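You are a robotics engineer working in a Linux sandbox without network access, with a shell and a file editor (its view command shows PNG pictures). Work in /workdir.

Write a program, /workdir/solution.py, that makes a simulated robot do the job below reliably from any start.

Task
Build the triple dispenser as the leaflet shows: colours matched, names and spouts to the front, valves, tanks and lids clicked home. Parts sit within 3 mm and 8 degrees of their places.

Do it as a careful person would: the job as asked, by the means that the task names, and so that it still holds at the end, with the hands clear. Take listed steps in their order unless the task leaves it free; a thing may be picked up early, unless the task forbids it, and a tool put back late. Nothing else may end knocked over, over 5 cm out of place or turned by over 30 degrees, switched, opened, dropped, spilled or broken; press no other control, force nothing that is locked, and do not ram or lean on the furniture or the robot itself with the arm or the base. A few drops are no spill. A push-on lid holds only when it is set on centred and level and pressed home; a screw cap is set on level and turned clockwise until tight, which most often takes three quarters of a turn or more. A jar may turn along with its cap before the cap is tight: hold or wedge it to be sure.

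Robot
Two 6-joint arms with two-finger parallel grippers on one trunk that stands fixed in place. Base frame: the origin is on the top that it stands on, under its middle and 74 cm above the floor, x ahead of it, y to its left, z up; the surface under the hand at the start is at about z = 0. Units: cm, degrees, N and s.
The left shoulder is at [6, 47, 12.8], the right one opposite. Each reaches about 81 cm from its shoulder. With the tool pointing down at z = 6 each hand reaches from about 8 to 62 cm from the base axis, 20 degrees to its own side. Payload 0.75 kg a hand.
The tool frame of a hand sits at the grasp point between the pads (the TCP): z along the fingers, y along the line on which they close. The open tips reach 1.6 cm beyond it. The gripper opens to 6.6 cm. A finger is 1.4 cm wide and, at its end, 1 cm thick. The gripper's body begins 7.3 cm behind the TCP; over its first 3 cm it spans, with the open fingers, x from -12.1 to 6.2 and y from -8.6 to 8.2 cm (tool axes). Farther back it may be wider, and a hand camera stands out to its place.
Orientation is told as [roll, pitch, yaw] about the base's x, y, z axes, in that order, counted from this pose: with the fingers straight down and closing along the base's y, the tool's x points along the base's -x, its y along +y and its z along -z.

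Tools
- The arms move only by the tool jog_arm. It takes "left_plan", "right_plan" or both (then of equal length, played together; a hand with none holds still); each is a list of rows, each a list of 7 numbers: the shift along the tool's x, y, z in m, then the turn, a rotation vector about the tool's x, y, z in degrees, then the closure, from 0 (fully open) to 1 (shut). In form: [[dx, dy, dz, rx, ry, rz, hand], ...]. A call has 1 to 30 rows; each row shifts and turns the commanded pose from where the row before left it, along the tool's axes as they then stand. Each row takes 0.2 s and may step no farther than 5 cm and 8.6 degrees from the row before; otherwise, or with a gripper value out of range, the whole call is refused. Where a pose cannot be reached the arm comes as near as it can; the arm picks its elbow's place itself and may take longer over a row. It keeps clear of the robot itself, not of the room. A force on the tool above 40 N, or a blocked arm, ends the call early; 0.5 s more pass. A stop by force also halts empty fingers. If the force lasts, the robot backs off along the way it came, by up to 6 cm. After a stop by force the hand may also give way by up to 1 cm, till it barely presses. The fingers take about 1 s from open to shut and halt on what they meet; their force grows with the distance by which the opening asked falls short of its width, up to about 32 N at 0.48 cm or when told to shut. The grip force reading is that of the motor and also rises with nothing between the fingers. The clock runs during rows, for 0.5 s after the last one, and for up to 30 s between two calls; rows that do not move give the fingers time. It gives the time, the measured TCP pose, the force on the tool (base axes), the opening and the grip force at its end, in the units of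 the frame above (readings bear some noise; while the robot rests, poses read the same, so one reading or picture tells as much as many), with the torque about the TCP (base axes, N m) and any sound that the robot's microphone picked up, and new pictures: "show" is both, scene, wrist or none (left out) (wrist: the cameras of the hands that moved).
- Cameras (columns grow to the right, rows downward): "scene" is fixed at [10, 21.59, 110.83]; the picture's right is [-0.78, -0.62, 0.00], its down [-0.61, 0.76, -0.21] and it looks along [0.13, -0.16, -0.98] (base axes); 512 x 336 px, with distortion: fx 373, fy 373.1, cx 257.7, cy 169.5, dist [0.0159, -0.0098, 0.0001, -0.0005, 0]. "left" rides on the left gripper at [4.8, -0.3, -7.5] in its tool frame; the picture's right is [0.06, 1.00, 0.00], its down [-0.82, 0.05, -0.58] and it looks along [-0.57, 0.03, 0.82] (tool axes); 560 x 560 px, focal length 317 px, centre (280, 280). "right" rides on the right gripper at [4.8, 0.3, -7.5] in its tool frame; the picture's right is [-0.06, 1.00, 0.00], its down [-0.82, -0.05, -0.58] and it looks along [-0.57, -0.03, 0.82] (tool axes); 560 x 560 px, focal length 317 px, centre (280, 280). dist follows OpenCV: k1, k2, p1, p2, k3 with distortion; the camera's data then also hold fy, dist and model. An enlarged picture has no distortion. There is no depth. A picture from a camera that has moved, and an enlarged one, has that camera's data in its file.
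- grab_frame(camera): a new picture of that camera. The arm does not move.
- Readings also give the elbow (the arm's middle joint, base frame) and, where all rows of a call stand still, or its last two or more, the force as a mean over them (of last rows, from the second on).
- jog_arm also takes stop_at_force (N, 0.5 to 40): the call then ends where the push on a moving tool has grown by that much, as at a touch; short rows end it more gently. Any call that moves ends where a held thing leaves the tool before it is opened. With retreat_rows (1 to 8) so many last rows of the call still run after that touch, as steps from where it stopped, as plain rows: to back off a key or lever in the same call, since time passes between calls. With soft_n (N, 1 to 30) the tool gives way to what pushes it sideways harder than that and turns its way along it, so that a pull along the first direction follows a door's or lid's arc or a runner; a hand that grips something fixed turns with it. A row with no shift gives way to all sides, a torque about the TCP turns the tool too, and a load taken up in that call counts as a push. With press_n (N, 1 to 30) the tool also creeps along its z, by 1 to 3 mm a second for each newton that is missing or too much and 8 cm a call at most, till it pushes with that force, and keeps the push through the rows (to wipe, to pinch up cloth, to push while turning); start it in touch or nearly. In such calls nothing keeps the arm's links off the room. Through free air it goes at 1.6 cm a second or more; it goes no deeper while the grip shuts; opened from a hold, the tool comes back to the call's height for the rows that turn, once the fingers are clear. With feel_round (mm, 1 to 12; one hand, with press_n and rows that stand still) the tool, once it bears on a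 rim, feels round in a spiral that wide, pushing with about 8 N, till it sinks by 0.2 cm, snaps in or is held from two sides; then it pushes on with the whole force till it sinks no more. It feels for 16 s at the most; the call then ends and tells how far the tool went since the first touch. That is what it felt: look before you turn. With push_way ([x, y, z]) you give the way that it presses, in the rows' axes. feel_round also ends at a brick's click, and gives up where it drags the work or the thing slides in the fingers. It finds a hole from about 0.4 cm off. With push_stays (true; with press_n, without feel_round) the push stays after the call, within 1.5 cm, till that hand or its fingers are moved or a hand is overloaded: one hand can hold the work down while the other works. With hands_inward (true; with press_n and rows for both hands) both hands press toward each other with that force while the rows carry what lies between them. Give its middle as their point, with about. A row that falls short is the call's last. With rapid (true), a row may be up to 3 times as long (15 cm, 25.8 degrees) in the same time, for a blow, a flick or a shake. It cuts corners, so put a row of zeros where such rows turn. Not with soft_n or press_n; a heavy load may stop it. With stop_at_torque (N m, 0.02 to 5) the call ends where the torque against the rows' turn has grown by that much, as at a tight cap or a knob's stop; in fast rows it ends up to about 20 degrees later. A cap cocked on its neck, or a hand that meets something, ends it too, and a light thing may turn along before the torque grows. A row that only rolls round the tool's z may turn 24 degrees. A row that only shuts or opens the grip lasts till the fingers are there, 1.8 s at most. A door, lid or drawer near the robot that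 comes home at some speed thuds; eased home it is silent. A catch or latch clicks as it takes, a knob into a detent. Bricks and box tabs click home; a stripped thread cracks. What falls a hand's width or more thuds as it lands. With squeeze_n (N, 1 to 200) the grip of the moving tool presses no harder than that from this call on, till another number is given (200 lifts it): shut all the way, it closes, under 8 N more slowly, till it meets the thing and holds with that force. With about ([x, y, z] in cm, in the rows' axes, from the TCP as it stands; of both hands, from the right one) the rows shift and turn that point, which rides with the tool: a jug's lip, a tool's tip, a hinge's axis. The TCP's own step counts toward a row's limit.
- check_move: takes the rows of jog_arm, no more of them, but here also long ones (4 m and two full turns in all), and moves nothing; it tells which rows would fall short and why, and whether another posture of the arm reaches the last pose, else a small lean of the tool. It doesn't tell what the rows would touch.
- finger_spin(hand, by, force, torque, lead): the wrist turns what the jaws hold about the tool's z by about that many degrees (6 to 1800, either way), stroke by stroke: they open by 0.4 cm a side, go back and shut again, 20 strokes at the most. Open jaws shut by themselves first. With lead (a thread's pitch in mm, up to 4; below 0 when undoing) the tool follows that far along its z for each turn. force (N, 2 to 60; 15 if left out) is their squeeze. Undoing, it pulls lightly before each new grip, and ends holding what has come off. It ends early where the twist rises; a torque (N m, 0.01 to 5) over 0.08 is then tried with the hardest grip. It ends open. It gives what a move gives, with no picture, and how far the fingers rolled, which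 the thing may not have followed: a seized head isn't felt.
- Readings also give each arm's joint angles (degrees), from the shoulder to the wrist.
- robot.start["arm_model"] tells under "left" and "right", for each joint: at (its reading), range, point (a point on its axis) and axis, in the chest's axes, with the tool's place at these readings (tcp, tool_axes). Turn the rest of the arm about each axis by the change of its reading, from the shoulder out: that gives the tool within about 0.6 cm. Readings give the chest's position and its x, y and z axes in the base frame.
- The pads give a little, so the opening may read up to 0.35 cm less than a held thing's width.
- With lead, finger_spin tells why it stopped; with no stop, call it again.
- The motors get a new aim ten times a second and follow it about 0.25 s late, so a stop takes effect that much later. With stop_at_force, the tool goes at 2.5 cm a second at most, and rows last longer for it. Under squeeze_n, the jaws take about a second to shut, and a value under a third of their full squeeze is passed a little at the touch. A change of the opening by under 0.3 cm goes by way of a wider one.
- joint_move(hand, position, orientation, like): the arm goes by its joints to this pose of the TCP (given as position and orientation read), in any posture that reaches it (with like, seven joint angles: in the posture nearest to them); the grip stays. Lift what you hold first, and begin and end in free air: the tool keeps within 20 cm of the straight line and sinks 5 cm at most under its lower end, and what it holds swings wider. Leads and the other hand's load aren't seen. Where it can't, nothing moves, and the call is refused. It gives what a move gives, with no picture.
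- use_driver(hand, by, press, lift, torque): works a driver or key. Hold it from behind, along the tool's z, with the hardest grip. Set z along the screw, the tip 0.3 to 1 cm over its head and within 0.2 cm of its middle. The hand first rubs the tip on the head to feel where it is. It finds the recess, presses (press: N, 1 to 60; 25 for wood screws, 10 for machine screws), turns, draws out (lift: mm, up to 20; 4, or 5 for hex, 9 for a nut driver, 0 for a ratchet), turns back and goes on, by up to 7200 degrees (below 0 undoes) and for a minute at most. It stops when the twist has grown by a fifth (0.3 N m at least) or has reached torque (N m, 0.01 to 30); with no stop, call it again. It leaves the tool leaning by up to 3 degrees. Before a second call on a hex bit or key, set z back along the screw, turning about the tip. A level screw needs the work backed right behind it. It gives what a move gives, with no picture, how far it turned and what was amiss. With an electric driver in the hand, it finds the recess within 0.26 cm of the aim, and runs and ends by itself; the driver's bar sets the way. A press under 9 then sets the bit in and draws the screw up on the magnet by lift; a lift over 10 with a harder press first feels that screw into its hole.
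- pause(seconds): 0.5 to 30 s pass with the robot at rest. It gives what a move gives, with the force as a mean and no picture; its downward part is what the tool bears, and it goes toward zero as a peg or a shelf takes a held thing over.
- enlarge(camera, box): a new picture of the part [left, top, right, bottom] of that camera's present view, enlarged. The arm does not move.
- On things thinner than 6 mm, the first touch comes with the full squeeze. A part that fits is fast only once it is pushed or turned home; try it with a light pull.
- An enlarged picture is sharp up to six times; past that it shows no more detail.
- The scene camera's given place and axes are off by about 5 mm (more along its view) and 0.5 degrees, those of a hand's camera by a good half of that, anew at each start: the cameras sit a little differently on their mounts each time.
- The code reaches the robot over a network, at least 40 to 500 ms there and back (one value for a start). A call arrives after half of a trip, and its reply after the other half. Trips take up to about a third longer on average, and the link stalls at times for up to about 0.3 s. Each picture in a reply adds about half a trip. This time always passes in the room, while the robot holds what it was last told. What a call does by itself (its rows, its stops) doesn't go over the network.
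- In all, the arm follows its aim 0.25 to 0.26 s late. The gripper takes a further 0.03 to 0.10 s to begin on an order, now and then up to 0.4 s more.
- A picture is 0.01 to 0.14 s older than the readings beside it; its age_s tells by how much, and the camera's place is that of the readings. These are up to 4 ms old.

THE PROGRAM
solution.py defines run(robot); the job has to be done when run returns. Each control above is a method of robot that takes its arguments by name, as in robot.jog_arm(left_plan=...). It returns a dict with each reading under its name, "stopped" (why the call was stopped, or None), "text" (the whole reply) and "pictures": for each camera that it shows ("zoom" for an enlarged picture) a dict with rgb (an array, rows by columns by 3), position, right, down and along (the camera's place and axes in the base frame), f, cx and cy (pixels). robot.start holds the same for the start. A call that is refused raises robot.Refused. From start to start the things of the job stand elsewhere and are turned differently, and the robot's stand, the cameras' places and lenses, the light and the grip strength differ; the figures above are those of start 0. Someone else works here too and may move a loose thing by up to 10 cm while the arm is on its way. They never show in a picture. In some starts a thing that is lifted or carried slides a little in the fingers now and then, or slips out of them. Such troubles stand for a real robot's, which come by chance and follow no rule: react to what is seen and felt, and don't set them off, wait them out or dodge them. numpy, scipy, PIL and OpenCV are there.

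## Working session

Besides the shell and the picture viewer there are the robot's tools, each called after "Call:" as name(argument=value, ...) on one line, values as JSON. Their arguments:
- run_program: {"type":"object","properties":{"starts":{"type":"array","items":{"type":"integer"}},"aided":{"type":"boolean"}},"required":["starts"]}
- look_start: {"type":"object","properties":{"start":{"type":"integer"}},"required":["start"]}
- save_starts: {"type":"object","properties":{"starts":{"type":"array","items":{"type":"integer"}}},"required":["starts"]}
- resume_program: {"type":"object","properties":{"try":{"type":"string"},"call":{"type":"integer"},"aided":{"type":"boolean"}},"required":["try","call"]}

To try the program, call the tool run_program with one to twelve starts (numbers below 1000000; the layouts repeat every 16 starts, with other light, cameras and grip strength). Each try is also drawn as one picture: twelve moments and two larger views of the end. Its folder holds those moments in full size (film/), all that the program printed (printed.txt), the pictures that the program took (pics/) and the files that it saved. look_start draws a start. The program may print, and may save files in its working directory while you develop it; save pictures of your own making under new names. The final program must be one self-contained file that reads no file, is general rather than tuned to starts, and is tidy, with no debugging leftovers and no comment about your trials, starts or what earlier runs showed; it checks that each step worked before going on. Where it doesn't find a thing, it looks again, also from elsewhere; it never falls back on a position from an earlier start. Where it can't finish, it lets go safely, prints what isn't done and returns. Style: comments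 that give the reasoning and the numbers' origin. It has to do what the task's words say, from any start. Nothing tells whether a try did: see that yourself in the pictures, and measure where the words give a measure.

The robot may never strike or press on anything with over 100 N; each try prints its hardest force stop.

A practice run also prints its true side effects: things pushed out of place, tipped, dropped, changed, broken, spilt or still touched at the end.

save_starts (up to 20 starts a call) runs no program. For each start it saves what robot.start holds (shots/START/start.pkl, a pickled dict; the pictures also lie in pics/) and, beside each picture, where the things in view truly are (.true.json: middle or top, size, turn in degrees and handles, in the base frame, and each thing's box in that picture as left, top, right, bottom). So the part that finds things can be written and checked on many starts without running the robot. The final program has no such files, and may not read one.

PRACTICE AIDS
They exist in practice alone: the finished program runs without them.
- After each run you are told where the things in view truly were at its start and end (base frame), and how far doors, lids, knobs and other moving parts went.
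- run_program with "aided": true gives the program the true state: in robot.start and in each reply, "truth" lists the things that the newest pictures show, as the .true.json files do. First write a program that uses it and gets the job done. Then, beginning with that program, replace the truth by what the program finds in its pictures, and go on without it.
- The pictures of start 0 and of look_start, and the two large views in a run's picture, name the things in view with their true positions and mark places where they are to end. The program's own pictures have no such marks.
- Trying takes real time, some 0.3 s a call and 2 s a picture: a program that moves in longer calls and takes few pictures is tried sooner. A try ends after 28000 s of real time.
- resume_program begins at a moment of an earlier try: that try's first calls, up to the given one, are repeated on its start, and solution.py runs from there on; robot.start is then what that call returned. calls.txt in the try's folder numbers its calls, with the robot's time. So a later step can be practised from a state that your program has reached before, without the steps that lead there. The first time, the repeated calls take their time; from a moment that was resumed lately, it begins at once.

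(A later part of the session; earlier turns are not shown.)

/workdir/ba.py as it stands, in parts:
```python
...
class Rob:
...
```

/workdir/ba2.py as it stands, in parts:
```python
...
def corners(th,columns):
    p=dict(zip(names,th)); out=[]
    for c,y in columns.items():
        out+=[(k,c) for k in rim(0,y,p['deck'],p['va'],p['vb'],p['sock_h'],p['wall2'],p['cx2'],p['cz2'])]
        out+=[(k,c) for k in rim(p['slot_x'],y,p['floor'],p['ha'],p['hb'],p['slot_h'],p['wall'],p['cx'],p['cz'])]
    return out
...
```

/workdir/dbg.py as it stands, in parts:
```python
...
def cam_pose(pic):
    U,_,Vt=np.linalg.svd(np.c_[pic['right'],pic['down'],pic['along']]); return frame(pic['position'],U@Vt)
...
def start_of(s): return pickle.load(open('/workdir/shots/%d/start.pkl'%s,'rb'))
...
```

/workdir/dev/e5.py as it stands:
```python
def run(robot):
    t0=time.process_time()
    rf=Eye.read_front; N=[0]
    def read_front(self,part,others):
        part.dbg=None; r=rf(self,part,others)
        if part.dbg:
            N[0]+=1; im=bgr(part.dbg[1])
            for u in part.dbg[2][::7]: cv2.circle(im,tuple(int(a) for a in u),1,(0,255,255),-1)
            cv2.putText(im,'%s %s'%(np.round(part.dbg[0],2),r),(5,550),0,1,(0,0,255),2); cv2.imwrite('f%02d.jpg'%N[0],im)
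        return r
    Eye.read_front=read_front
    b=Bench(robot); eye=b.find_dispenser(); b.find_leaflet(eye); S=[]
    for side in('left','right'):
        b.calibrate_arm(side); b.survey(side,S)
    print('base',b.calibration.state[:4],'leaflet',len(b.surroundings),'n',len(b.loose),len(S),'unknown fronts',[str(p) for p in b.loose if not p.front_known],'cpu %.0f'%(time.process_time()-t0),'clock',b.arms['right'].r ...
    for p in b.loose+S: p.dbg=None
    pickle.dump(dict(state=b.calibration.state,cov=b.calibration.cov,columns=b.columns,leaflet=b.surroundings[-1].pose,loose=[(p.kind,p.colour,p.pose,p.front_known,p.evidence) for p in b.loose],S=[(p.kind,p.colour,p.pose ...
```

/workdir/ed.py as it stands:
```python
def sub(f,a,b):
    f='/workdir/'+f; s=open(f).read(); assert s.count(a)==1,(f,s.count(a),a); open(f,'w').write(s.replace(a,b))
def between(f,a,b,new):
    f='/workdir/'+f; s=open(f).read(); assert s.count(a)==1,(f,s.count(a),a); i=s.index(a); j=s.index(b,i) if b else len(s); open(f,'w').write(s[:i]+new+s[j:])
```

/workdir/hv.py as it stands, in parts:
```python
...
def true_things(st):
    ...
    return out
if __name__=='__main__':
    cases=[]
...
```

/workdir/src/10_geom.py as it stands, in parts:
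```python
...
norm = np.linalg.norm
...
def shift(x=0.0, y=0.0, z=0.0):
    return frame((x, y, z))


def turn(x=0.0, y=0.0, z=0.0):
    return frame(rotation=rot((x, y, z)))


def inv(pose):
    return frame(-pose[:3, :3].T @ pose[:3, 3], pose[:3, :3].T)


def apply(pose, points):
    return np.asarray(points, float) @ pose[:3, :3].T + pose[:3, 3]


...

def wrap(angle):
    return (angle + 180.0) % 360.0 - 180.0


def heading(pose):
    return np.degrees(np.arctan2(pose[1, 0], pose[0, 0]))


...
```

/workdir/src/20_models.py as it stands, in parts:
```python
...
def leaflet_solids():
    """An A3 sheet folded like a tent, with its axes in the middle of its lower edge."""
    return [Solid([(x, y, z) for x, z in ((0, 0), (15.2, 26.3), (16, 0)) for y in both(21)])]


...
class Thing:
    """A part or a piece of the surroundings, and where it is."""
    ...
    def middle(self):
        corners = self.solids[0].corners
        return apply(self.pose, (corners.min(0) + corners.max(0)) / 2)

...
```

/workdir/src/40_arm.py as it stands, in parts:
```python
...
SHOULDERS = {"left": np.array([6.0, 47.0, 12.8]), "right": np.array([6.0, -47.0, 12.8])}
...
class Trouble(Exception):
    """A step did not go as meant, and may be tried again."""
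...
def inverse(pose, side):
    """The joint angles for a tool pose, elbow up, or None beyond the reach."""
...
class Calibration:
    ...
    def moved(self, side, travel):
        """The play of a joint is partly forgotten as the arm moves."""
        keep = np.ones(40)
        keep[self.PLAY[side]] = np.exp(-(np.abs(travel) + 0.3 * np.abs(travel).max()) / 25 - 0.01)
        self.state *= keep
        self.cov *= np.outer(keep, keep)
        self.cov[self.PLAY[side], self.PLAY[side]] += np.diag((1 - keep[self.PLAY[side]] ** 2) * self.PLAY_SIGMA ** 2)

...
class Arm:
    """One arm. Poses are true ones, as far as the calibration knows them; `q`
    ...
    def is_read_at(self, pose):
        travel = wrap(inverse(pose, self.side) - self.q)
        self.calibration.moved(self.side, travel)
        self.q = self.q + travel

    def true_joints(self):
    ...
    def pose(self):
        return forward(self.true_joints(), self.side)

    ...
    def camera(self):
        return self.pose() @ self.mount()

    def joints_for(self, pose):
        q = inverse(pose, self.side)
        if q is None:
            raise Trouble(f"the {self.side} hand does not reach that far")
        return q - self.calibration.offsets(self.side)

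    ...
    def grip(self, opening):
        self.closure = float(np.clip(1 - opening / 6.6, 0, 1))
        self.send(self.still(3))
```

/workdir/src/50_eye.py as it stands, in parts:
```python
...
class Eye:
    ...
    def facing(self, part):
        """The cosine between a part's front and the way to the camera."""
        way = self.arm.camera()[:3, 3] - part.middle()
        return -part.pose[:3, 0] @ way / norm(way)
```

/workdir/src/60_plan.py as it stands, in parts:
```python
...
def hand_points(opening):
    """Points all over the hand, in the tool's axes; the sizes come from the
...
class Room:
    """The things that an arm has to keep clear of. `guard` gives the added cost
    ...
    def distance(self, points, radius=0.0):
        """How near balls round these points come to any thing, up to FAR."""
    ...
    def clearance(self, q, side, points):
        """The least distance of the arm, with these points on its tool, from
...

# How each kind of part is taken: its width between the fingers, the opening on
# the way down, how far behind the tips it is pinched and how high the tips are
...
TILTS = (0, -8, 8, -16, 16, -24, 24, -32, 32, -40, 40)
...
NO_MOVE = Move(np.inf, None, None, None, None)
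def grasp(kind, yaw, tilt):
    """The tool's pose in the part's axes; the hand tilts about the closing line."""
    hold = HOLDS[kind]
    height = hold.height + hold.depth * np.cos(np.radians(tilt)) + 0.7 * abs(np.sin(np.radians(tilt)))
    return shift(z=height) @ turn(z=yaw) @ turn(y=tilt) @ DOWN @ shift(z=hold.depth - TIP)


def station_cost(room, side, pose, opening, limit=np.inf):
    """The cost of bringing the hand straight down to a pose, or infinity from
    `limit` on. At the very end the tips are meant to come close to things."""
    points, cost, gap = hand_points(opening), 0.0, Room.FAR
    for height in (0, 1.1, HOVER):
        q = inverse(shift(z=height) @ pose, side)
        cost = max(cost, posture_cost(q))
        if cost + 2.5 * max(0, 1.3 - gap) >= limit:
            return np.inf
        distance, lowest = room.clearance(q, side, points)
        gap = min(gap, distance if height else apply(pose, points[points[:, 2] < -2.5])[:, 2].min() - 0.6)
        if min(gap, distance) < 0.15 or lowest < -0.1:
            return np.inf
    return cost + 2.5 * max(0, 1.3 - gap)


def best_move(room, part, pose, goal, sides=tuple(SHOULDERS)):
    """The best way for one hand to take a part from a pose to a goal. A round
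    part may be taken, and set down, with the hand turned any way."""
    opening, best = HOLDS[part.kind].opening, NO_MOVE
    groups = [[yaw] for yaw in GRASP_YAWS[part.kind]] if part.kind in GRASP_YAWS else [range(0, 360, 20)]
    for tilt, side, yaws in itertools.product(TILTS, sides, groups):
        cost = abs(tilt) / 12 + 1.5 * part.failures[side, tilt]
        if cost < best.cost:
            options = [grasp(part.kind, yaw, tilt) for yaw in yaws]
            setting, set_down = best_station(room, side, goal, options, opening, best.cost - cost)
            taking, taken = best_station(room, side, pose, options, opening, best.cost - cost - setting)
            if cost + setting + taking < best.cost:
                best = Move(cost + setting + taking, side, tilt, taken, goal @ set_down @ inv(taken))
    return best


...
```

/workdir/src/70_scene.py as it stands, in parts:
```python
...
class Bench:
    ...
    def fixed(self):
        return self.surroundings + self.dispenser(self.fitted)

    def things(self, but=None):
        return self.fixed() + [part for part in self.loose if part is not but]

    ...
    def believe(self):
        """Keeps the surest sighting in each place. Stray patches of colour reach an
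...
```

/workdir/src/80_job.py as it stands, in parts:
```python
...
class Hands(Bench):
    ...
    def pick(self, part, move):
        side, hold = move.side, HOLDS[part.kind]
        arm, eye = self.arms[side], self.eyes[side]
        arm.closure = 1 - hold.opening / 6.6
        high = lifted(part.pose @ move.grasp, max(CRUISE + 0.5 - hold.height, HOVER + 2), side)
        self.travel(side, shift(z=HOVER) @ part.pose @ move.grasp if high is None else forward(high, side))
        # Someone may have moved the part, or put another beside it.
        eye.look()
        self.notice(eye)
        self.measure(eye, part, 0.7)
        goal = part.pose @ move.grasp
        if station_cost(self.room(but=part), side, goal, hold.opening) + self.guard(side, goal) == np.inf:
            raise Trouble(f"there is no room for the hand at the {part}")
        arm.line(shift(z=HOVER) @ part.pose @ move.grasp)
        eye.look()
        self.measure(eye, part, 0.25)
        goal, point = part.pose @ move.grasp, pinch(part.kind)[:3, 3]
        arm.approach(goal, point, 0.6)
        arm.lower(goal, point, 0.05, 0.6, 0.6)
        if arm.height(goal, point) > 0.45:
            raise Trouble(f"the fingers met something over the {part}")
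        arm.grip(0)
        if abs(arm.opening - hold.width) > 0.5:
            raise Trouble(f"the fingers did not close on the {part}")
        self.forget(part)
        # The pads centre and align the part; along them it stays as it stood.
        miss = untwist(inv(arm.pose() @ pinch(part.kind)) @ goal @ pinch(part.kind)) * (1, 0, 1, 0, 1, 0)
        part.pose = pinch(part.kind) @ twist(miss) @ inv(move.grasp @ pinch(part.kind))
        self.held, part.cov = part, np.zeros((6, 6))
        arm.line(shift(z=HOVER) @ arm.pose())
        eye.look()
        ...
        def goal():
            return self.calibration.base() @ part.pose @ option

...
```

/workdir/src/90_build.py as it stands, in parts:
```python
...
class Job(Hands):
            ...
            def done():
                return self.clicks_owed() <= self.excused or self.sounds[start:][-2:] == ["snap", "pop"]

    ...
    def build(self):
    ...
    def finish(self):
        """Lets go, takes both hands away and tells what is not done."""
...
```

View /workdir/v/m.png

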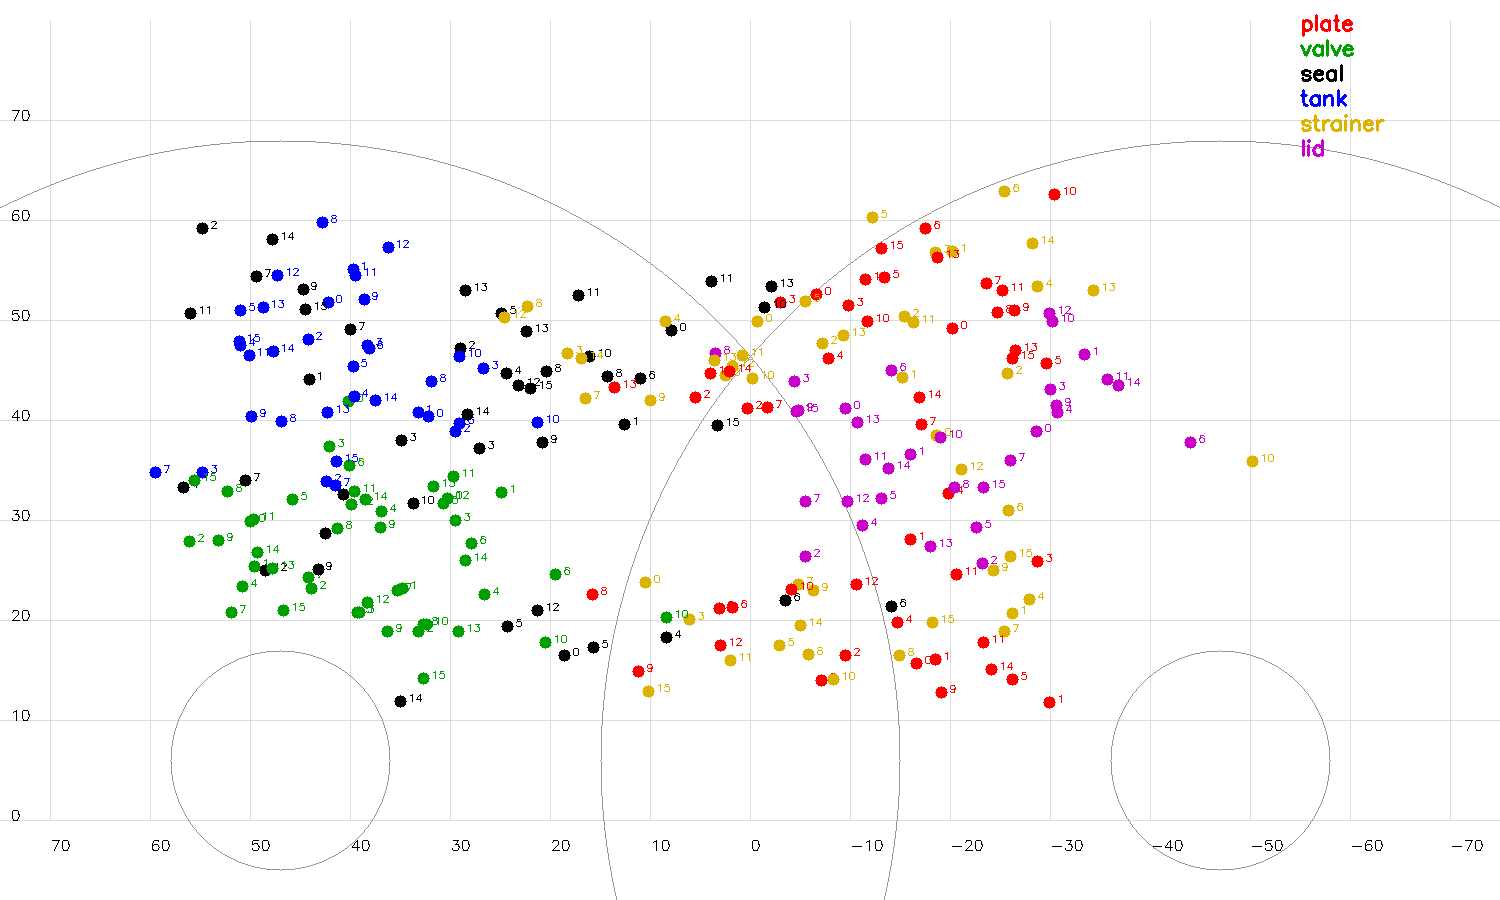

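```bash
cd /workdir; cat runs/032_start12/printed.txt | cut -c1-900; cat runs/032_start4/printed.txt | cut -c1-900;  grep -n "^==\|HEARD\| = press\|  over\|TROUBLE" runs/032_start12/detail.txt | sed -n '/tank/,$p' | cut -c1-150
```

```text
base [36.58  9.77 -0.05 -0.48] n 18 least 20 fronts? 0 t 86.5
Trying again: there is no room for the hand at the blue valve.
Going on: there is no clear way.
Going on: no hand reaches the green tank.
Going on: the right arm ended early: out of reach, approached as far as the arm can: row 1 (row 1: the arm can't take that pose from this posture; short by 0.0 cm and 3.0 degrees).
The dispenser is built.
o.pla r0 sought; g.pla r-16; b.pla l0; g.val l0 snap; o.val l0 snap; blue valve l0 TROUBLE c186 ; b.val l-16 snap; sea l0; sea l0; sea l0; g.tan l0 | TOPt snap, pop PINCHv snap; b.tan l0 | TOPt snap; o.tan l-8 | TOPt snap; str l0; str r-16; str r-40 pop | PINCHv PINCHt PINCHv PINCHv PINCHt pop PINCHv snap PINCHt pop PINCHv snap PINCHt pop PINCHv snap PINCHt pop PINCHv snap PINCHt pop PINCHv snap OWED; g.lid l-24 wedge1 | TOPl snap OWED; o.lid r-16 | TOPl snap, pop PINCHv snap OWED; b.lid r0 relay; b.lid l0 | TOPl snap OWED | PINCHv snap
owed 0 cpu 165
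base [36.91  9.62 -0.08 -0.09] n 18 least 15 fronts? 1 t 91.9
Trying again: the right hand met something on its way down.
The dispenser is built.
orange plate r0 TROUBLE c67 ; o.pla r-8; g.pla r-16; b.pla r-40; b.val l0 snap; g.val l0 snap; o.val l0 snap; sea l0; sea l0; sea l0; b.tan l0 | TOPt snap pop PINCHv snap; g.tan l0 | TOPt snap; o.tan l-8 | TOPt snap, pop PINCHv snap; str l-8 pop | PINCHv snap; str r-16 pop | PINCHv snap; str r-32; o.lid r-16 | TOPl snap, pop PINCHv snap; b.lid r0 relay; b.lid l0 | TOPl snap pop PINCHv snap; g.lid l-24 | TOPl snap
owed 0 cpu 141
337:== green tank [54.56 46.10] left tilt 0 cost 0.0 -> green t420 c309 [-50.57  25.58  71.83   0.00  82.59   9.74]
374: = press_top green tank c341
376:  over left 0 [-51.23  25.39  61.08   1.63  94.33   9.35]
386:   HEARD snap, pop c350
389: = press_below green valve c351
391:  over left -32 [-64.03  12.37  89.94  32.58  66.89 -73.97]
401:   HEARD snap c362
406:== blue tank [57.60 36.16] left tilt 0 cost 0.0 -> blue t494 c364 [-43.14  13.49  90.38   0.00  76.13  -2.89]
445: = press_top blue tank c398
447:  over left 0 [-43.71  12.07  80.57   1.59  88.06  -3.04]
459:   HEARD snap c409
464:== orange tank [41.05 31.45] left tilt -8 cost 0.7 -> orange t551 c410 [-56.03  35.07  56.17  -0.60  80.79   4.31]
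496: = press_top orange tank c437
498:  over left -16 [-56.40  28.67  55.16   0.52  80.41   4.06]
511:   HEARD snap c449
516:== strainer [50.48 24.30] left tilt 0 cost 0.0 -> blue t602 c450 [-43.16  12.42  86.11   0.00  81.47  -2.86]
555:== strainer [ 34.90 -21.46] right tilt -16 cost 1.6 -> orange t645 c483 [57.46 32.87 55.28  0.63 75.86 -2.30]
583:== strainer [45.69  1.43] right tilt -40 cost 3.4 -> green t680 c506 [62.23 32.28 63.86 -2.36 43.91  3.65]
614:   HEARD pop c532
620: = press_below green valve c537
621: = press_below green tank c538
622: = press_below orange valve c539
624:  over right -32 [ 70.83  34.70  52.46 -32.28  80.36  71.42]
642: = press_below blue valve c558
644:  over left -32 [-57.79  -1.25 105.48  32.54  62.48 -69.63]
659: = press_below blue tank c575
661:  over left -32 [-37.81  -5.91 110.56 -14.41  47.49  30.89]
670:   HEARD pop c585
676: = press_below blue valve c590
678:  over left -32 [-57.58  -1.31 105.84  32.09  61.76 -68.91]
687:   HEARD snap c600
694: = press_below blue tank c606
696:  over left -32 [-37.88  -6.09 111.10 -14.91  47.00  31.08]
705:   HEARD pop c616
713: = press_below blue valve c623
715:  over left -32 [-57.66  -1.23 105.95  31.88  62.01 -69.40]
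724:   HEARD snap c633
730: = press_below blue tank c638
732:  over left -32 [-37.53  -5.94 110.62 -14.70  47.38  31.02]
744:   HEARD pop c651
749: = press_below blue valve c655
751:  over left -32 [-57.37  -1.05 105.44  31.64  62.04 -68.55]
760:   HEARD snap c665
766: = press_below blue tank c670
768:  over left -32 [-37.78  -5.79 110.67 -14.40  47.58  30.32]
777:   HEARD pop c680
784: = press_below blue valve c686
786:  over left -32 [-57.58  -1.40 105.48  31.60  62.24 -68.39]
795:   HEARD snap c696
802: = press_below blue tank c702
804:  over left -32 [-37.93  -5.65 110.86 -14.84  47.13  30.94]
814:   HEARD pop c713
820: = press_below blue valve c718
822:  over left -32 [-57.56  -1.63 105.83  31.69  62.32 -68.56]
831:   HEARD snap c728
840:== green lid [31.56 -9.91] left tilt -24 cost 4.1 -> green t1009 c734 [-52.74   9.38  94.55   6.27  52.73 -15.11]
889: = press_top green lid c773
891:  over left 0 [-50.95  25.95  56.88   1.22  98.01   9.58]
902:   HEARD snap c783
907:== orange lid [43.29 -8.16] right tilt -16 cost 3.2 -> orange t1082 c784 [57.44 33.03 56.10  0.61 74.87 -2.23]
937: = press_top orange lid c810
939:  over right -24 [58.82 27.27 56.81 -0.69 70.07 -2.55]
952:   HEARD snap, pop c822
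955: = press_below orange valve c823
957:  over right -40 [ 73.30  31.97  58.85 -40.85  76.33  76.91]
967:   HEARD snap c834
972:== blue lid [ 50.34 -30.37] right tilt 0 cost 5.8 -> [17.50  1.50] t1155 c836 [76.66 35.27 77.69  0.00 67.03 -7.52]
999:== blue lid [17.52  1.55] left tilt 0 cost 1.8 -> blue t1196 c860 [-43.17  12.71  86.83   0.00  80.45  -2.75]
1034: = press_top blue lid c891
1036:  over left 0 [-43.62  12.07  77.35   1.28  91.46  -2.93]
1049:   HEARD snap c903
1053: = press_below green valve c904
1055:  over left -40 [-66.95  10.96  92.68  42.03  66.21 -80.49]
1064:   HEARD snap c914
```

```bash
cd /workdir; for s in 4 12; do awk '/ = press_top/{p=1; print} /pressed/{p=0} p&&/  over|HEARD|^    c/{a[n++]=$0} !p&&n{print a[0]; for(i=(n>5?n-5:1);i<n;i++)print a[i]; n=0}' runs/032_start$s/detail.txt | sed 's/step.*//' ; done | cut -c1-100
```

```text
 = press_top blue tank c338
  over left 0 [-42.20  12.59  80.40  -0.46  88.97  -3.23]
    c344 [ 0.01 -0.05  1.07 -0.08 -0.25  0.22] F [ 1.40 -0.70  2.60] 
    c345 [-0.09  0.06  0.70  0.12 -0.03 -0.08] F [ 1.00 -0.50  2.40] 
    c346 [-0.03 -0.00  0.27  0.12 -0.03 -0.09] F [ 1.10 -0.90  2.70] 
   HEARD snap c347
    c347 [-0.04 -0.01  0.11 -0.02 -0.04 -0.19] F [ 1.80 -1.20  5.90] 
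 = press_top green tank c388
  over left 0 [-49.67  26.21  59.67  -0.54  96.16 -10.67]
    c395 [-0.09  0.01  0.42  0.45  0.31  0.07] F [ 2.70 -3.20  2.20] 
    c396 [-0.06 -0.01  0.38  0.39  0.24  0.07] F [ 1.90 -2.40  2.10] 
    c397 [-0.02 -0.03  0.21  0.39  0.24  0.07] F [ 2.50 -3.70  3.70] 
   HEARD snap c398
    c398 [-0.00 -0.02  0.13  0.26  0.22 -0.03] F [ 0.80 -1.50  2.20] 
 = press_top orange tank c425
  over left -16 [-54.98  29.99  53.76  -2.01  82.09   3.85]
    c434 [-0.04  0.00  0.42 -0.30 -0.28  0.21] F [ 5.20 -7.70  2.00] 
    c435 [-0.01  0.01  0.29 -0.39 -0.34  0.20] F [ 5.00 -7.60  2.00] 
    c436 [-0.01 -0.01  0.20 -0.56 -0.44  0.20] F [ 3.70 -5.60  2.50] 
   HEARD snap, pop c437
    c437 [-0.05  0.18  0.09 -0.12 -0.40  0.25] F [ 2.20 -3.20  1.50] 
 = press_top orange lid c582
  over right -24 [56.81 26.95 57.06  4.21 70.83 -0.82]
    c592 [ 0.03 -0.07 -0.00  0.17 -0.28  0.04] F [4.60 6.60 2.00] 
    c593 [-0.03 -0.09 -0.01  0.19 -0.07  0.02] F [3.30 4.80 1.40] 
    c594 [-0.08 -0.17 -0.04  0.06 -0.09  0.08] F [1.80 2.40 1.10] 
   HEARD snap, pop c595
    c595 [-0.11 -0.21 -0.17 -0.07 -0.11  0.04] F [3.50 5.20 5.30] 
 = press_top blue lid c664
  over left 0 [-42.07  12.84  76.52  -0.72  92.96  -3.28]
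    c673 [ 0.04 -0.02  0.62  0.12  0.36 -0.14] F [ 1.50 -0.90  2.60] 
    c674 [ 0.04 -0.02  0.26  0.05  0.28 -0.15] F [ 1.20 -1.40  2.50] 
    c675 [ 0.01 -0.01  0.13  0.25  0.37 -0.15] F [ 0.90 -0.90  2.30] 
   HEARD snap c676
    c676 [-0.01  0.02 -0.03  0.25  0.37 -0.16] F [ 1.50 -1.50  6.80] 
 = press_top green lid c726
  over left 0 [-49.61  26.86  55.44  -0.76  99.61 -10.53]
    c731 [-0.04  0.02  0.92  0.78  0.77  0.07] F [ 3.20 -3.80  2.60] 
    c732 [-0.01 -0.01  0.70  0.72  0.69  0.06] F [ 3.00 -3.90  2.80] 
    c733 [-0.04  0.03  0.14  0.85  0.85  0.05] F [ 3.10 -3.60  2.30] 
   HEARD snap c734
    c734 [ 0.00 -0.00 -0.01  0.79  0.77  0.04] F [ 3.80 -4.00  5.20] 
 = press_top green tank c341
  over left 0 [-51.23  25.39  61.08   1.63  94.33   9.35]
    c347 [ 0.00  0.02  0.79  0.47 -0.08  0.20] F [ 1.20 -1.10  2.40] 
    c348 [-0.01  0.05  0.35  0.47 -0.08  0.22] F [ 1.30 -1.10  2.40] 
    c349 [-0.04  0.02  0.31  0.41  0.01  0.23] F [0.00 0.40 1.70] 
   HEARD snap, pop c350
    c350 [-0.08  0.03  0.04  0.45  0.15  0.14] F [ 0.80 -1.40  4.10] 
 = press_top blue tank c398
  over left 0 [-43.71  12.07  80.57   1.59  88.06  -3.04]
    c406 [-0.01  0.08  0.71  0.35 -0.00 -0.04] F [ 0.50 -0.90  2.60] 
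    c407 [-0.01  0.11  0.41  0.35 -0.00 -0.02] F [ 0.30 -0.80  2.40] 
    c408 [ 0.07  0.05  0.23  0.16 -0.23 -0.01] F [ 1.10 -0.60  2.40] 
   HEARD snap c409
    c409 [ 0.03  0.06  0.05  0.16 -0.23  0.00] F [ 1.20 -1.50  7.50] 
 = press_top orange tank c437
  over left -16 [-56.40  28.67  55.16   0.52  80.41   4.06]
    c446 [ 0.03  0.02  0.61 -0.54 -0.79  0.03] F [ 4.90 -6.80  2.10] 
    c447 [ 0.03  0.05  0.27 -0.54 -0.79  0.05] F [ 4.80 -6.80  1.70] 
    c448 [-0.06  0.05  0.12 -0.63 -0.63  0.10] F [ 2.60 -3.90  2.50] 
   HEARD snap c449
    c449 [-0.03  0.09  0.03 -0.77 -0.59  0.18] F [ 5.30 -6.70  3.90] 
 = press_top green lid c773
  over left 0 [-50.95  25.95  56.88   1.22  98.01   9.58]
    c780 [-0.01  0.05  0.46  0.55  0.53  0.05] F [ 2.30 -2.50  2.50] 
    c781 [-0.04  0.03  0.23  0.55  0.53  0.06] F [ 2.40 -2.80  2.50] 
    c782 [-0.00  0.03 -0.02  0.55  0.53  0.07] F [ 2.90 -3.60  3.60] 
   HEARD snap c783
    c783 [ 0.01  0.08 -0.05  0.69  0.50  0.07] F [-1.20  1.70 -0.40] 
 = press_top orange lid c810
  over right -24 [58.82 27.27 56.81 -0.69 70.07 -2.55]
    c819 [-0.00  0.03  0.52  0.50 -0.51 -0.04] F [4.00 6.40 1.80] 
    c820 [-0.02 -0.03  0.09  0.41 -0.46 -0.06] F [3.80 6.40 1.60] 
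    c821 [-0.02 -0.06 -0.00  0.37 -0.54 -0.01] F [2.70 4.40 1.80] 
   HEARD snap, pop c822
    c822 [-0.09 -0.07 -0.11  0.32 -0.41 -0.07] F [4.20 7.20 4.20] 
 = press_top blue lid c891
  over left 0 [-43.62  12.07  77.35   1.28  91.46  -2.93]
    c900 [ 0.03  0.03  0.36 -0.12 -0.30 -0.05] F [ 0.40 -0.60  2.30] 
    c901 [-0.04  0.05  0.15  0.01 -0.15 -0.05] F [ 0.70 -0.70  2.30] 
    c902 [-0.07  0.09  0.07  0.15 -0.13 -0.05] F [ 0.10 -0.30  3.30] 
   HEARD snap c903
    c903 [-0.08  0.10  0.00  0.22 -0.05 -0.05] F [ 1.10 -0.70  5.20] 
```

```bash
cd /workdir; cp -r src src_v2
grep -n "HOLDS\|pinch(" src/*.py dev/full.py | cut -c1-170; grep -h leaflet runs/032*/detail.txt; grep -h "^base" runs/032*/printed.txt | cut -c1-40
```

```text
src/60_plan.py:120:HOLDS = {"plate": Hold(1.4, 4.2, 0.65, 1.1), "valve": Hold(4.6, 6.6, 1.0, 1.2), "seal": Hold(2.6, 4.8, 0.35, 0.22),
src/60_plan.py:133:    hold = HOLDS[kind]
src/60_plan.py:157:    opening, best = HOLDS[part.kind].opening, NO_MOVE
src/80_job.py:24:def pinch(kind):
src/80_job.py:26:    return shift(z=TIP - HOLDS[kind].depth)
src/80_job.py:45:        side, hold = move.side, HOLDS[part.kind]
src/80_job.py:60:        goal, point = part.pose @ move.grasp, pinch(part.kind)[:3, 3]
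src/80_job.py:70:        miss = untwist(inv(arm.pose() @ pinch(part.kind)) @ goal @ pinch(part.kind)) * (1, 0, 1, 0, 1, 0)
src/80_job.py:71:        part.pose = pinch(part.kind) @ twist(miss) @ inv(move.grasp @ pinch(part.kind))
src/80_job.py:82:        carry = adjoint(inv(part.pose) @ pinch(part.kind))
src/80_job.py:86:            pose = pinch(part.kind) @ twist(slip) @ inv(pinch(part.kind)) @ part.pose
src/80_job.py:105:        arm.grip(HOLDS[self.held.kind].opening)
src/80_job.py:218:        point, ahead = pinch(part.kind)[:3, 3], -1.3 if part.kind == "valve" else 0.0
src/80_job.py:233:        if abs(arm.opening - HOLDS[part.kind].width) < 0.5:
src/90_build.py:107:            if abs(arm.opening - HOLDS[self.held.kind].width) < 0.6:
src/90_build.py:125:                    and station_cost(room, side, tool, HOLDS[part.kind].opening, 4) + self.guard(side, tool) < 4):
dev/full.py:63:    log('      held moved',untwist(inv(pinch(self.held.kind))@self.held.pose@inv(p)@pinch(self.held.kind)),'w',eye.arm.opening)
leaflet [array([57.39, 13.36])]
leaflet [array([51.66,  6.89])]
leaflet [array([57.21,  9.66])]
leaflet [array([52.76, 14.78])]
leaflet [array([56.74, 17.25])]
leaflet [array([56.89,  6.52])]
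leaflet [array([56.38, 18.23])]
leaflet [array([47.81,  6.89])]
base [36.29 10.14 -0.11  0.38] n 18 leas
base [31.37  4.91 -0.00 -0.03] n 18 leas
base [36.58  9.77 -0.05 -0.48] n 18 leas
base [31.74 15.24 -0.07  0.36] n 18 leas
base [36.83  9.76  0.04 -0.38] n 18 leas
base [36.91  9.62 -0.08 -0.09] n 18 leas
base [36.21 10.13 -0.06  0.77] n 18 leas
base [31.65 15.06 -0.11  0.00] n 18 leas
```

```bash
cd /workdir; cat > e.py <<'E'
from ed import *
sub('src/40_arm.py','''        travel = wrap(inverse(pose, self.side) - self.q)
        self.calibration.moved(self.side, travel)
        self.q = self.q + travel
''','''        q = inverse(pose, self.side)
        self.calibration.moved(self.side, q - self.q)
        self.q = q
''')
sub('src/10_geom.py','''def wrap(angle):
    return (angle + 180.0) % 360.0 - 180.0


''','')
between('src/60_plan.py','# How each kind of part is taken','TILTS =','''# How each kind of part is taken: how far behind the tips it is pinched and how
# high the tips are on it. They stay above the rim or the tank that it goes into.
Hold = collections.namedtuple("Hold", "depth height")
HOLDS = {"plate": Hold(0.65, 1.1), "valve": Hold(1.0, 1.2), "seal": Hold(0.35, 0.22),
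         "tank": Hold(1.2, 5.3), "strainer": Hold(0.45, 2.08), "lid": Hold(0.8, 0.55)}
# The hand's turns on a part that is not round, and their costs. A valve is taken by its sides,
# clear of its push bar; a plate by its faces, or by its ends where the hand has to lean that way.
GRASP_YAWS = {"plate": {90: 0.0, 270: 0.0, 0: 2.0, 180: 2.0}, "valve": {0: 0.0, 180: 0.0}}
''')
sub('src/60_plan.py','''def station_cost(''','''def width(part, tool):
    """The part's width between the fingers of a tool posed in its axes."""
    return np.ptp(part.solids[0].corners @ tool[:3, 1])


def gape(part, tool):
    """How wide the fingers are before they take the part and after they let it go."""
    return round(min(width(part, tool) + 2.4, 6.6), 1)


def station_cost(''')
between('src/60_plan.py','    opening, best = HOLDS[part.kind].opening, NO_MOVE','            setting, set_down','''    turns, best = GRASP_YAWS.get(part.kind, {None: 0.0}), NO_MOVE
    for tilt, side, turned in itertools.product(TILTS, sides, turns):
        cost = abs(tilt) / 12 + turns[turned] + 1.5 * part.failures[side, tilt]
        if cost < best.cost:
            options = [grasp(part.kind, yaw, tilt) for yaw in (range(0, 360, 20) if turned is None else [turned])]
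            opening = gape(part, options[0])
''')
sub('src/80_job.py','''        side, hold = move.side, HOLDS[part.kind]
''','''        side, hold, opening = move.side, HOLDS[part.kind], gape(part, move.grasp)
''')
sub('src/80_job.py','1 - hold.opening / 6.6','1 - opening / 6.6')
sub('src/80_job.py','goal, hold.opening)','goal, opening)')
sub('src/80_job.py','arm.opening - hold.width','arm.opening - width(part, move.grasp)')
sub('src/80_job.py','arm.grip(HOLDS[self.held.kind].opening)','arm.grip(gape(self.held, inv(self.held.pose)))')
sub('src/80_job.py','arm.opening - HOLDS[part.kind].width','arm.opening - width(part, option)')
sub('src/90_build.py','HOLDS[self.held.kind].width','width(self.held, inv(self.held.pose))')
sub('src/90_build.py','HOLDS[part.kind].opening','gape(part, inv(part.pose))')
E
python3 e.py; cat > sim.py <<'E'
# offline kinematic simulator: perfect arms, truth instead of vision. usage: sim.py first last [verbose]
from hv import *
import time,io,contextlib,traceback
CLOUD=collections.defaultdict(list)
for st in range(16):
    for k,P in true_things(st): CLOUD[k].append(P[:2,3])
START=start_of(0)
BASES={0:(36.5,10,57.4,13.4),1:(31.5,5,51.7,6.9),12:(36.5,10,57.2,9.7),2:(31.5,15,52.8,14.8),3:(36.5,10,56.7,17.3),4:(36.5,10,56.9,6.5),5:(36.5,10,56.4,18.2),9:(31.5,15,47.8,6.9)}
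class W: pass
def fits(part,others,margin):
    x,y=part.pose[:2,3]
    r=min(norm((x-6,y-47)),norm((x-6,y+47)))
    return 16.5<r<63 and x>10 and Room(others,None).distance(apply(part.pose,part.corners))>margin
def make(seed):
    rng=np.random.default_rng(seed); W.rng=rng
    b=Job(Rob(START)); b.columns=dict(zip(COLOURS,(8.5,0,-8.5)))
    if seed in BASES: bx,by,lx,ly=BASES[seed]
    else: bx,by=rng.choice((31.5,36.5)),rng.choice((0,5,10,15)); lx,ly=bx+rng.uniform(16,22),by+rng.uniform(-9,9)
    b.calibration.state[:]=0; b.calibration.state[:4]=bx,by,0,0
    b.surroundings.append(Thing('leaflet',None,shift(lx,ly)@turn(z=0 if seed in BASES else rng.uniform(-6,6)),leaflet_solids()))
    W.parts=[]; n=collections.Counter(); perm={k:rng.permutation(3) for k in STEPS}
    def add(k,P): return Thing(k,PLAIN.get(k,COLOURS[perm[k][n[k]%3]]),P)
    if seed in BASES:
        for k,P in true_things(seed): W.parts.append(add(k,P)); n[k]+=1
    for k in STEPS:
        while n[k]<3:
            p=add(k,shift(*(CLOUD[k][rng.integers(len(CLOUD[k]))]+rng.normal(0,2.5,2)))@turn(z=rng.uniform(-180,180)))
            if fits(p,b.fixed()+W.parts,2.5): W.parts.append(p); n[k]+=1
    for p in W.parts: p.evidence=50; p.front_known=p.kind!='plate' or rng.random()<.6
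    b.sightings=list(W.parts); b.believe(); W.job=b; W.calls=0; W.log=[]; W.hit=[]; W.moved=0
    for a in b.arms.values(): a.robot=None
    return b
LIM=np.array([[-175,-104,2,-175,-105,-172],[175,70,178,175,126,172]])
def goto(a,q,check=True):
    b=W.job
    if (q<LIM[0]).any() or (q>LIM[1]).any(): W.hit.append('LIMIT %s'%np.round(q)); raise Trouble('limit')
    if check:
        pts=hand_points(round(min(a.opening,6.6*(1-a.closure)) if not b.held else a.opening,1))
        if b.held: pts=np.r_[pts,apply(b.held.pose,b.held.corners[::3])]
        room=b.room(); g0=min(room.clearance(a.q,a.side,pts)[0],room.clearance(q,a.side,pts)[0])
        for u in np.linspace(a.q,q,int(np.abs(q-a.q).max()/3)+2)[1:-1]:
            g=room.clearance(u,a.side,pts)[0]
            if g<min(0.2,g0-.15): W.hit.append('GAP %.1f'%g); break
    a.q=q.copy(); a.command=q.copy()
def follow(a,ws):
    W.calls+=1
    if not W.job.held: a.opening=6.6*(1-a.closure)
    for q in ws: goto(a,q)
Arm.follow=follow
Arm.send=lambda a,rows:None
Arm.nudge=lambda a,step: goto(a,a.q+step,False)
def approach(a,goal,point,h): goto(a,a.joints_for(shift(z=h)@goal),False)
Arm.approach=approach
def lower(a,goal,point,h,*r): approach(a,goal,point,max(h,0)); return True
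Arm.lower=lower
def press(a,point,done,most,*r,**k):
    if not done():
        a.sounds.append('snap')
        if W.what in('tank','lid') and W.rng.random()<.5: a.sounds.append('pop')
    return done()
Arm.press=press
def grip(a,o): a.closure=1-o/6.6; a.opening=o if o else W.width
Arm.grip=grip
Arm.may_go=lambda a,pose: min(norm((apply(pose,p)-SHOULDERS[a.side])[:2]) for p in((0,0,0),(0,0,-8),(0,0,-20)))>17.3
Eye.look=lambda e:e.view; Eye.zoom=lambda e,*a:e.view
def notice(b,eye):
    for p in b.loose:
        if not p.front_known and abs(eye.facing(p))>.33 and norm(eye.arm.camera()[:3,3]-p.middle())<26: p.front_known=True
Bench.notice=notice; Eye.read_front=lambda *a:None
Bench.calibrate=lambda *a,**k:True
Hands.measure_held=lambda *a,**k:None
Hands.verify=lambda *a,**k:None
def measure(b,eye,part,doubt):
    if doubt==.7 and W.moved<2 and W.rng.random()<.1:
        for _ in range(30):
            old=part.pose; d=W.rng.uniform(4,10); a=W.rng.uniform(0,6.3); part.pose=shift(d*np.cos(a),d*np.sin(a))@old@turn(z=W.rng.uniform(-20,20))
            if fits(part,b.things(but=part),1.5): W.moved+=1; raise Trouble('moved')
            part.pose=old
Hands.measure=measure
def hook(cls,name,f):
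    old=getattr(cls,name)
    def new(self,*a,**k): f(self,*a,**k); return old(self,*a,**k)
    setattr(cls,name,new)
def oncarry(b,part,move,column=None):
    W.width=width(part,move.grasp); W.what='valve'
    W.log.append('%s(%.0f,%.0f)%s%d%s %.1f%s'%(part.colour[0]+'.'+part.kind[:3],*part.pose[:2,3],move.side[0],move.tilt,'e'*(part.kind=='plate' and W.width>3),move.cost,'' if column else '>(%.0f,%.0f)'%tuple(move.goal[:2,3])))
hook(Job,'carry',oncarry)
def ontop(b,part,*a): W.what=part.kind
def onbelow(b,part,*a): W.what='valve'; W.width=4.7
hook(Hands,'press_top',ontop); hook(Hands,'press_below',onbelow)
Job.look_round=lambda b:None
def one(seed,verbose=False):
    b=make(seed); t0=time.process_time(); out=io.StringIO()
    with contextlib.redirect_stdout(out):
        try:
            try: b.build()
            except Trouble as e: print('GIVE UP',e)
            b.finish()
        except Exception: print('CRASH',traceback.format_exc()[-600:])
    L=collections.Counter(l.replace('Trying again: ','') for l in out.getvalue().splitlines() if 'moved' not in l and 'is built' not in l)
    bad=[l if n==1 else '%s x%d'%(l,n) for l,n in L.items()]
    costs=[float(x.split()[1].split('>')[0]) for x in W.log]
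    print(seed,b.calibration.state[:2].round(),'moves',len(W.log),'max %.1f'%max(costs,default=0),'cpu %.0f'%(time.process_time()-t0),' '.join(x[:60] for x in bad),W.hit[:3] or '',flush=True)
    if verbose: print('   ','; '.join(W.log))
if __name__=='__main__':
    for seed in eval(sys.argv[1]): one(seed,len(sys.argv)>2)
E
(python3 sim.py "[0,1,2,3]" v & python3 sim.py "[4,5,9,12]" ; wait)
```

```text
4 [36. 10.] moves 0 max 0.0 cpu 0 CRASH f new(self,*a,**k): f(self,*a,**k); return old(self,*a                           ~^^^^^^^^^^^^^   File "/workdir/sim.py", line 86, in oncarry     W.log.append('%s(%.0f,%.0f)%s%d%s %.1f%s'%(part.colour[0                                                              TypeError: can't multiply sequence by non-int of type 'numpy  
0 [36. 10.] moves 0 max 0.0 cpu 1 CRASH f new(self,*a,**k): f(self,*a,**k); return old(self,*a                           ~^^^^^^^^^^^^^   File "/workdir/sim.py", line 86, in oncarry     W.log.append('%s(%.0f,%.0f)%s%d%s %.1f%s'%(part.colour[0                                                              TypeError: can't multiply sequence by non-int of type 'numpy  
    
1 [32.  5.] moves 0 max 0.0 cpu 0 CRASH f new(self,*a,**k): f(self,*a,**k); return old(self,*a                           ~^^^^^^^^^^^^^   File "/workdir/sim.py", line 86, in oncarry     W.log.append('%s(%.0f,%.0f)%s%d%s %.1f%s'%(part.colour[0                                                              TypeError: can't multiply sequence by non-int of type 'numpy  
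5 [36. 10.] moves 0 max 0.0 cpu 1 CRASH f new(self,*a,**k): f(self,*a,**k); return old(self,*a                           ~^^^^^^^^^^^^^   File "/workdir/sim.py", line 86, in oncarry     W.log.append('%s(%.0f,%.0f)%s%d%s %.1f%s'%(part.colour[0                                                              TypeError: can't multiply sequence by non-int of type 'numpy  
    
2 [32. 15.] moves 0 max 0.0 cpu 0 CRASH f new(self,*a,**k): f(self,*a,**k); return old(self,*a                           ~^^^^^^^^^^^^^   File "/workdir/sim.py", line 86, in oncarry     W.log.append('%s(%.0f,%.0f)%s%d%s %.1f%s'%(part.colour[0                                                              TypeError: can't multiply sequence by non-int of type 'numpy  
9 [32. 15.] moves 0 max 0.0 cpu 0 CRASH f new(self,*a,**k): f(self,*a,**k); return old(self,*a                           ~^^^^^^^^^^^^^   File "/workdir/sim.py", line 86, in oncarry     W.log.append('%s(%.0f,%.0f)%s%d%s %.1f%s'%(part.colour[0                                                              TypeError: can't multiply sequence by non-int of type 'numpy  
    
3 [36. 10.] moves 0 max 0.0 cpu 1 CRASH f new(self,*a,**k): f(self,*a,**k); return old(self,*a                           ~^^^^^^^^^^^^^   File "/workdir/sim.py", line 86, in oncarry     W.log.append('%s(%.0f,%.0f)%s%d%s %.1f%s'%(part.colour[0                                                              TypeError: can't multiply sequence by non-int of type 'numpy  
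    
12 [36. 10.] moves 0 max 0.0 cpu 1 CRASH f new(self,*a,**k): f(self,*a,**k); return old(self,*a                           ~^^^^^^^^^^^^^   File "/workdir/sim.py", line 86, in oncarry     W.log.append('%s(%.0f,%.0f)%s%d%s %.1f%s'%(part.colour[0                                                              TypeError: can't multiply sequence by non-int of type 'numpy  
```

```bash
cd /workdir; sed -i "s/'e'\*(part.kind=='plate' and W.width>3)/'e'*bool(part.kind=='plate' and W.width>3)/; s/traceback.format_exc()\[-600:\])/traceback.format_exc()[-200:].replace(chr(10),' ')[::-1][:58][::-1]); print(traceback.format_exc()[-500:],file=sys.stderr); sys.exit()/" sim.py; (python3 sim.py "[0,1,2,3]" & python3 sim.py "[4,5,9,12]" ; wait)
```

```text
0 [36. 10.] moves 6 max 5.7 cpu 7 no hand can bring the blue valve to its place. x7 GIVE UP no hand can bring the blue valve to its place Not done: blue valve, blue seal, green seal, orange seal, bl 
1 [32.  5.] moves 6 max 2.3 cpu 5 no hand can bring the orange valve to its place. x6 GIVE UP no hand can bring the orange valve to its place Not done: orange valve, blue seal, green seal, orange seal,  
4 [36. 10.] moves 20 max 5.3 cpu 26  
5 [36. 10.] moves 6 max 8.2 cpu 15 no hand can bring the blue valve to its place. x7 GIVE UP no hand can bring the blue valve to its place Not done: blue valve, blue seal, green seal, orange seal, bl 
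9 [32. 15.] moves 5 max 3.9 cpu 8 no hand can bring the orange valve to its place. x7 GIVE UP no hand can bring the orange valve to its place Not done: orange valve, blue seal, green seal, orange seal,  
2 [32. 15.] moves 20 max 5.8 cpu 41  
3 [36. 10.] moves 6 max 6.9 cpu 13 no hand can bring the blue valve to its place. x6 GIVE UP no hand can bring the blue valve to its place Not done: blue valve, green valve, blue seal, green seal, or 
12 [36. 10.] moves 20 max 5.8 cpu 41  
```

```bash
cd /workdir; cat > t.py <<'E'
from sim import *
for st in range(16):
    for k,P in true_things(st):
        r=norm((P[:3,3]-SHOULDERS['left'])[:2])
        if r<20.5:
            b=make(st if st in BASES else 0); p=Thing(k,'blue',P); b.loose=[Thing(kk,'blue',PP) for kk,PP in true_things(st) if norm(PP-P)>.1]
            room=Room(b.things(),lambda s,p:0); out=[]
            for yaw in (0,180):
              for tilt in sorted(TILTS):
                T=P@grasp(k,yaw,tilt); c=station_cost(room,'left',T,6.6)
                if c<99: out.append('%d/%d:%.1f'%(yaw,tilt,c))
            print(st,k,P[:2,3].round(),'r %.1f'%r,'rel',round((heading(P)-np.degrees(np.arctan2(P[1,3]-47,P[0,3]-6))+180)%360-180),' '.join(out))
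E
python3 t.py
```

```text
1 valve [25. 50.] r 19.5 rel -151 0/-40:1.3 0/-32:1.1 0/-24:1.0 0/-16:0.8 0/-8:0.5 0/0:0.7 180/-24:0.5 180/-16:0.3 180/-8:0.0 180/0:0.0 180/8:0.0 180/16:0.0 180/24:0.0 180/32:0.0 180/40:0.0
2 valve [19. 33.] r 18.9 rel 58 0/-40:2.2 0/-32:1.8 0/-24:0.7 0/-16:0.0 0/-8:0.0 0/0:0.0 0/8:0.0 0/16:0.0 0/24:0.1 0/32:0.4 0/40:0.4 180/-40:0.6 180/-32:0.3 180/-24:0.0 180/-16:0.0 180/-8:0.0 180/0:0.0 180/8:0.0 180/16:0.0 180/24:0.7 180/32:1.8 180/40:2.2
2 valve [23. 44.] r 17.5 rel 20 0/-16:0.2 0/-8:0.0 0/0:0.0 0/8:0.0 0/16:0.0 0/24:0.7 180/-16:1.7
3 valve [21. 39.] r 16.8 rel 54 0/-8:1.4 0/0:0.0 0/8:0.0 0/16:0.0 0/24:0.0 0/32:0.3 180/-40:0.8 180/-32:0.5 180/-24:0.2 180/-16:0.0 180/-8:0.0 180/0:0.0 180/8:1.4
4 valve [23. 51.] r 17.8 rel 0 0/-16:0.4 0/-8:0.0 0/0:0.0 0/8:0.0 0/16:0.0 0/24:0.0 0/32:0.0 0/40:0.0
5 valve [21. 39.] r 16.7 rel -6 0/-16:2.6 0/-8:0.0 0/0:0.0 0/8:0.0 0/16:0.0 0/24:0.0 0/32:0.0
7 valve [21. 52.] r 15.5 rel -35 0/-16:2.6 0/-8:0.0 0/0:0.0 0/8:0.3 0/16:0.5 0/24:0.8 180/-24:1.7 180/-16:3.1
7 valve [24. 44.] r 18.5 rel 2 0/-16:0.5 0/-8:0.0 0/0:0.0 0/8:0.0 0/16:0.0 0/24:0.0
8 valve [20. 33.] r 19.8 rel 35 0/-32:0.1 0/-24:0.3 0/-16:0.2 0/-8:0.0 0/0:0.0 0/8:0.0 0/16:0.0 0/24:0.0 0/32:0.0 0/40:0.0 180/-40:1.1 180/-32:1.0 180/-24:0.8 180/-16:0.5 180/-8:0.2 180/0:0.0 180/8:0.0 180/16:0.3 180/24:0.6 180/32:0.7
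9 seal [25. 43.] r 19.5 rel 12 0/-16:1.4 0/-8:1.2 0/0:1.5
9 valve [19. 36.] r 16.8 rel 50 0/-8:0.7 0/0:0.0 0/8:0.0 0/16:0.0 0/24:0.0 0/32:0.0 0/40:0.0 180/-32:0.6 180/-24:0.3 180/-16:0.0 180/-8:0.0 180/0:0.0 180/8:0.7
10 valve [20. 32.] r 20.0 rel 35 0/-32:0.1 0/-24:0.3 0/-16:0.2 0/-8:0.0 0/0:0.0 0/8:0.0 0/16:0.0 0/24:0.0 0/32:0.0 0/40:0.0 180/-40:1.1 180/-32:0.9 180/-24:0.8 180/-16:0.5 180/-8:0.2 180/0:0.0 180/8:0.0 180/16:0.2 180/24:0.3 180/32:0.3
12 seal [25. 48.] r 19.1 rel 120 0/-32:1.4 0/-24:0.0 0/-16:0.0 0/-8:0.0 0/0:0.0 0/8:0.0 0/16:0.0 0/24:0.1 0/32:1.4 0/40:1.9 180/-40:1.9 180/-32:1.4 180/-24:0.1 180/-16:0.0 180/-8:0.0 180/0:0.0 180/8:0.0 180/16:0.0 180/24:0.0 180/32:0.1
12 valve [22. 38.] r 18.0 rel 115 0/-40:1.7 0/-32:1.5 0/-24:1.4 0/-16:1.3 0/-8:1.7 0/0:1.6 0/8:1.5 0/16:1.4 0/24:1.3 0/32:1.9 0/40:2.3 180/-40:2.3 180/-32:1.9 180/-24:1.3 180/-16:1.4 180/-8:1.5 180/0:1.6 180/8:1.7 180/16:1.3 180/24:1.4 180/32:1.3 180/40:1.2
13 valve [25. 48.] r 19.2 rel 8 0/-24:2.3 0/-16:0.5 0/-8:0.0 0/0:0.0 0/8:0.0 0/16:0.0 0/24:0.0 0/32:0.0 0/40:0.0
14 seal [12. 35.] r 13.4 rel 76 
15 valve [14. 33.] r 16.5 rel 60 0/0:0.7 0/8:0.3 0/16:0.3 0/24:0.0 0/32:0.0 0/40:0.0 180/-40:0.7 180/-32:0.4 180/-24:0.0 180/-16:0.3 180/-8:0.3 180/0:0.7
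15 valve [21. 47.] r 14.9 rel -30 0/-8:0.6 0/0:0.0 0/8:0.0 0/16:0.0 180/-32:1.2 180/-24:2.9
```

```bash
cd /workdir; ls shots/14/pics; cat > t.py <<'E'
from sim import *
ims=[]
for st in (14,15,7):
    p=start_of(st)['pictures']['scene']; C=cam_pose(p)
    g=np.stack(np.meshgrid(np.arange(36,-12,-.1),np.arange(72,22,-.1),[0.],indexing='ij'),-1)[:,:,0]
    c=apply(inv(C),g); px=(c[...,:2]/c[...,2:]*p['f']+[p['cx']-.5,p['cy']-.5]).astype(np.float32)
    im=cv2.remap(p['rgb'][:,:,::-1].copy(),px[...,0],px[...,1],cv2.INTER_CUBIC); im=np.clip((im/255.)**.6*255,0,255).astype(np.uint8)
    for r in (8,11.5): cv2.circle(im,(250,300),int(r*10),(0,0,255),1)
    ims.append(im)
cv2.imwrite('v/m.png',np.hstack(ims))
E
python3 t.py
```

```text
000_left.json
000_left.png
000_left.true.json
000_right.json
000_right.png
000_right.true.json
000_scene.json
000_scene.png
000_scene.true.json
```

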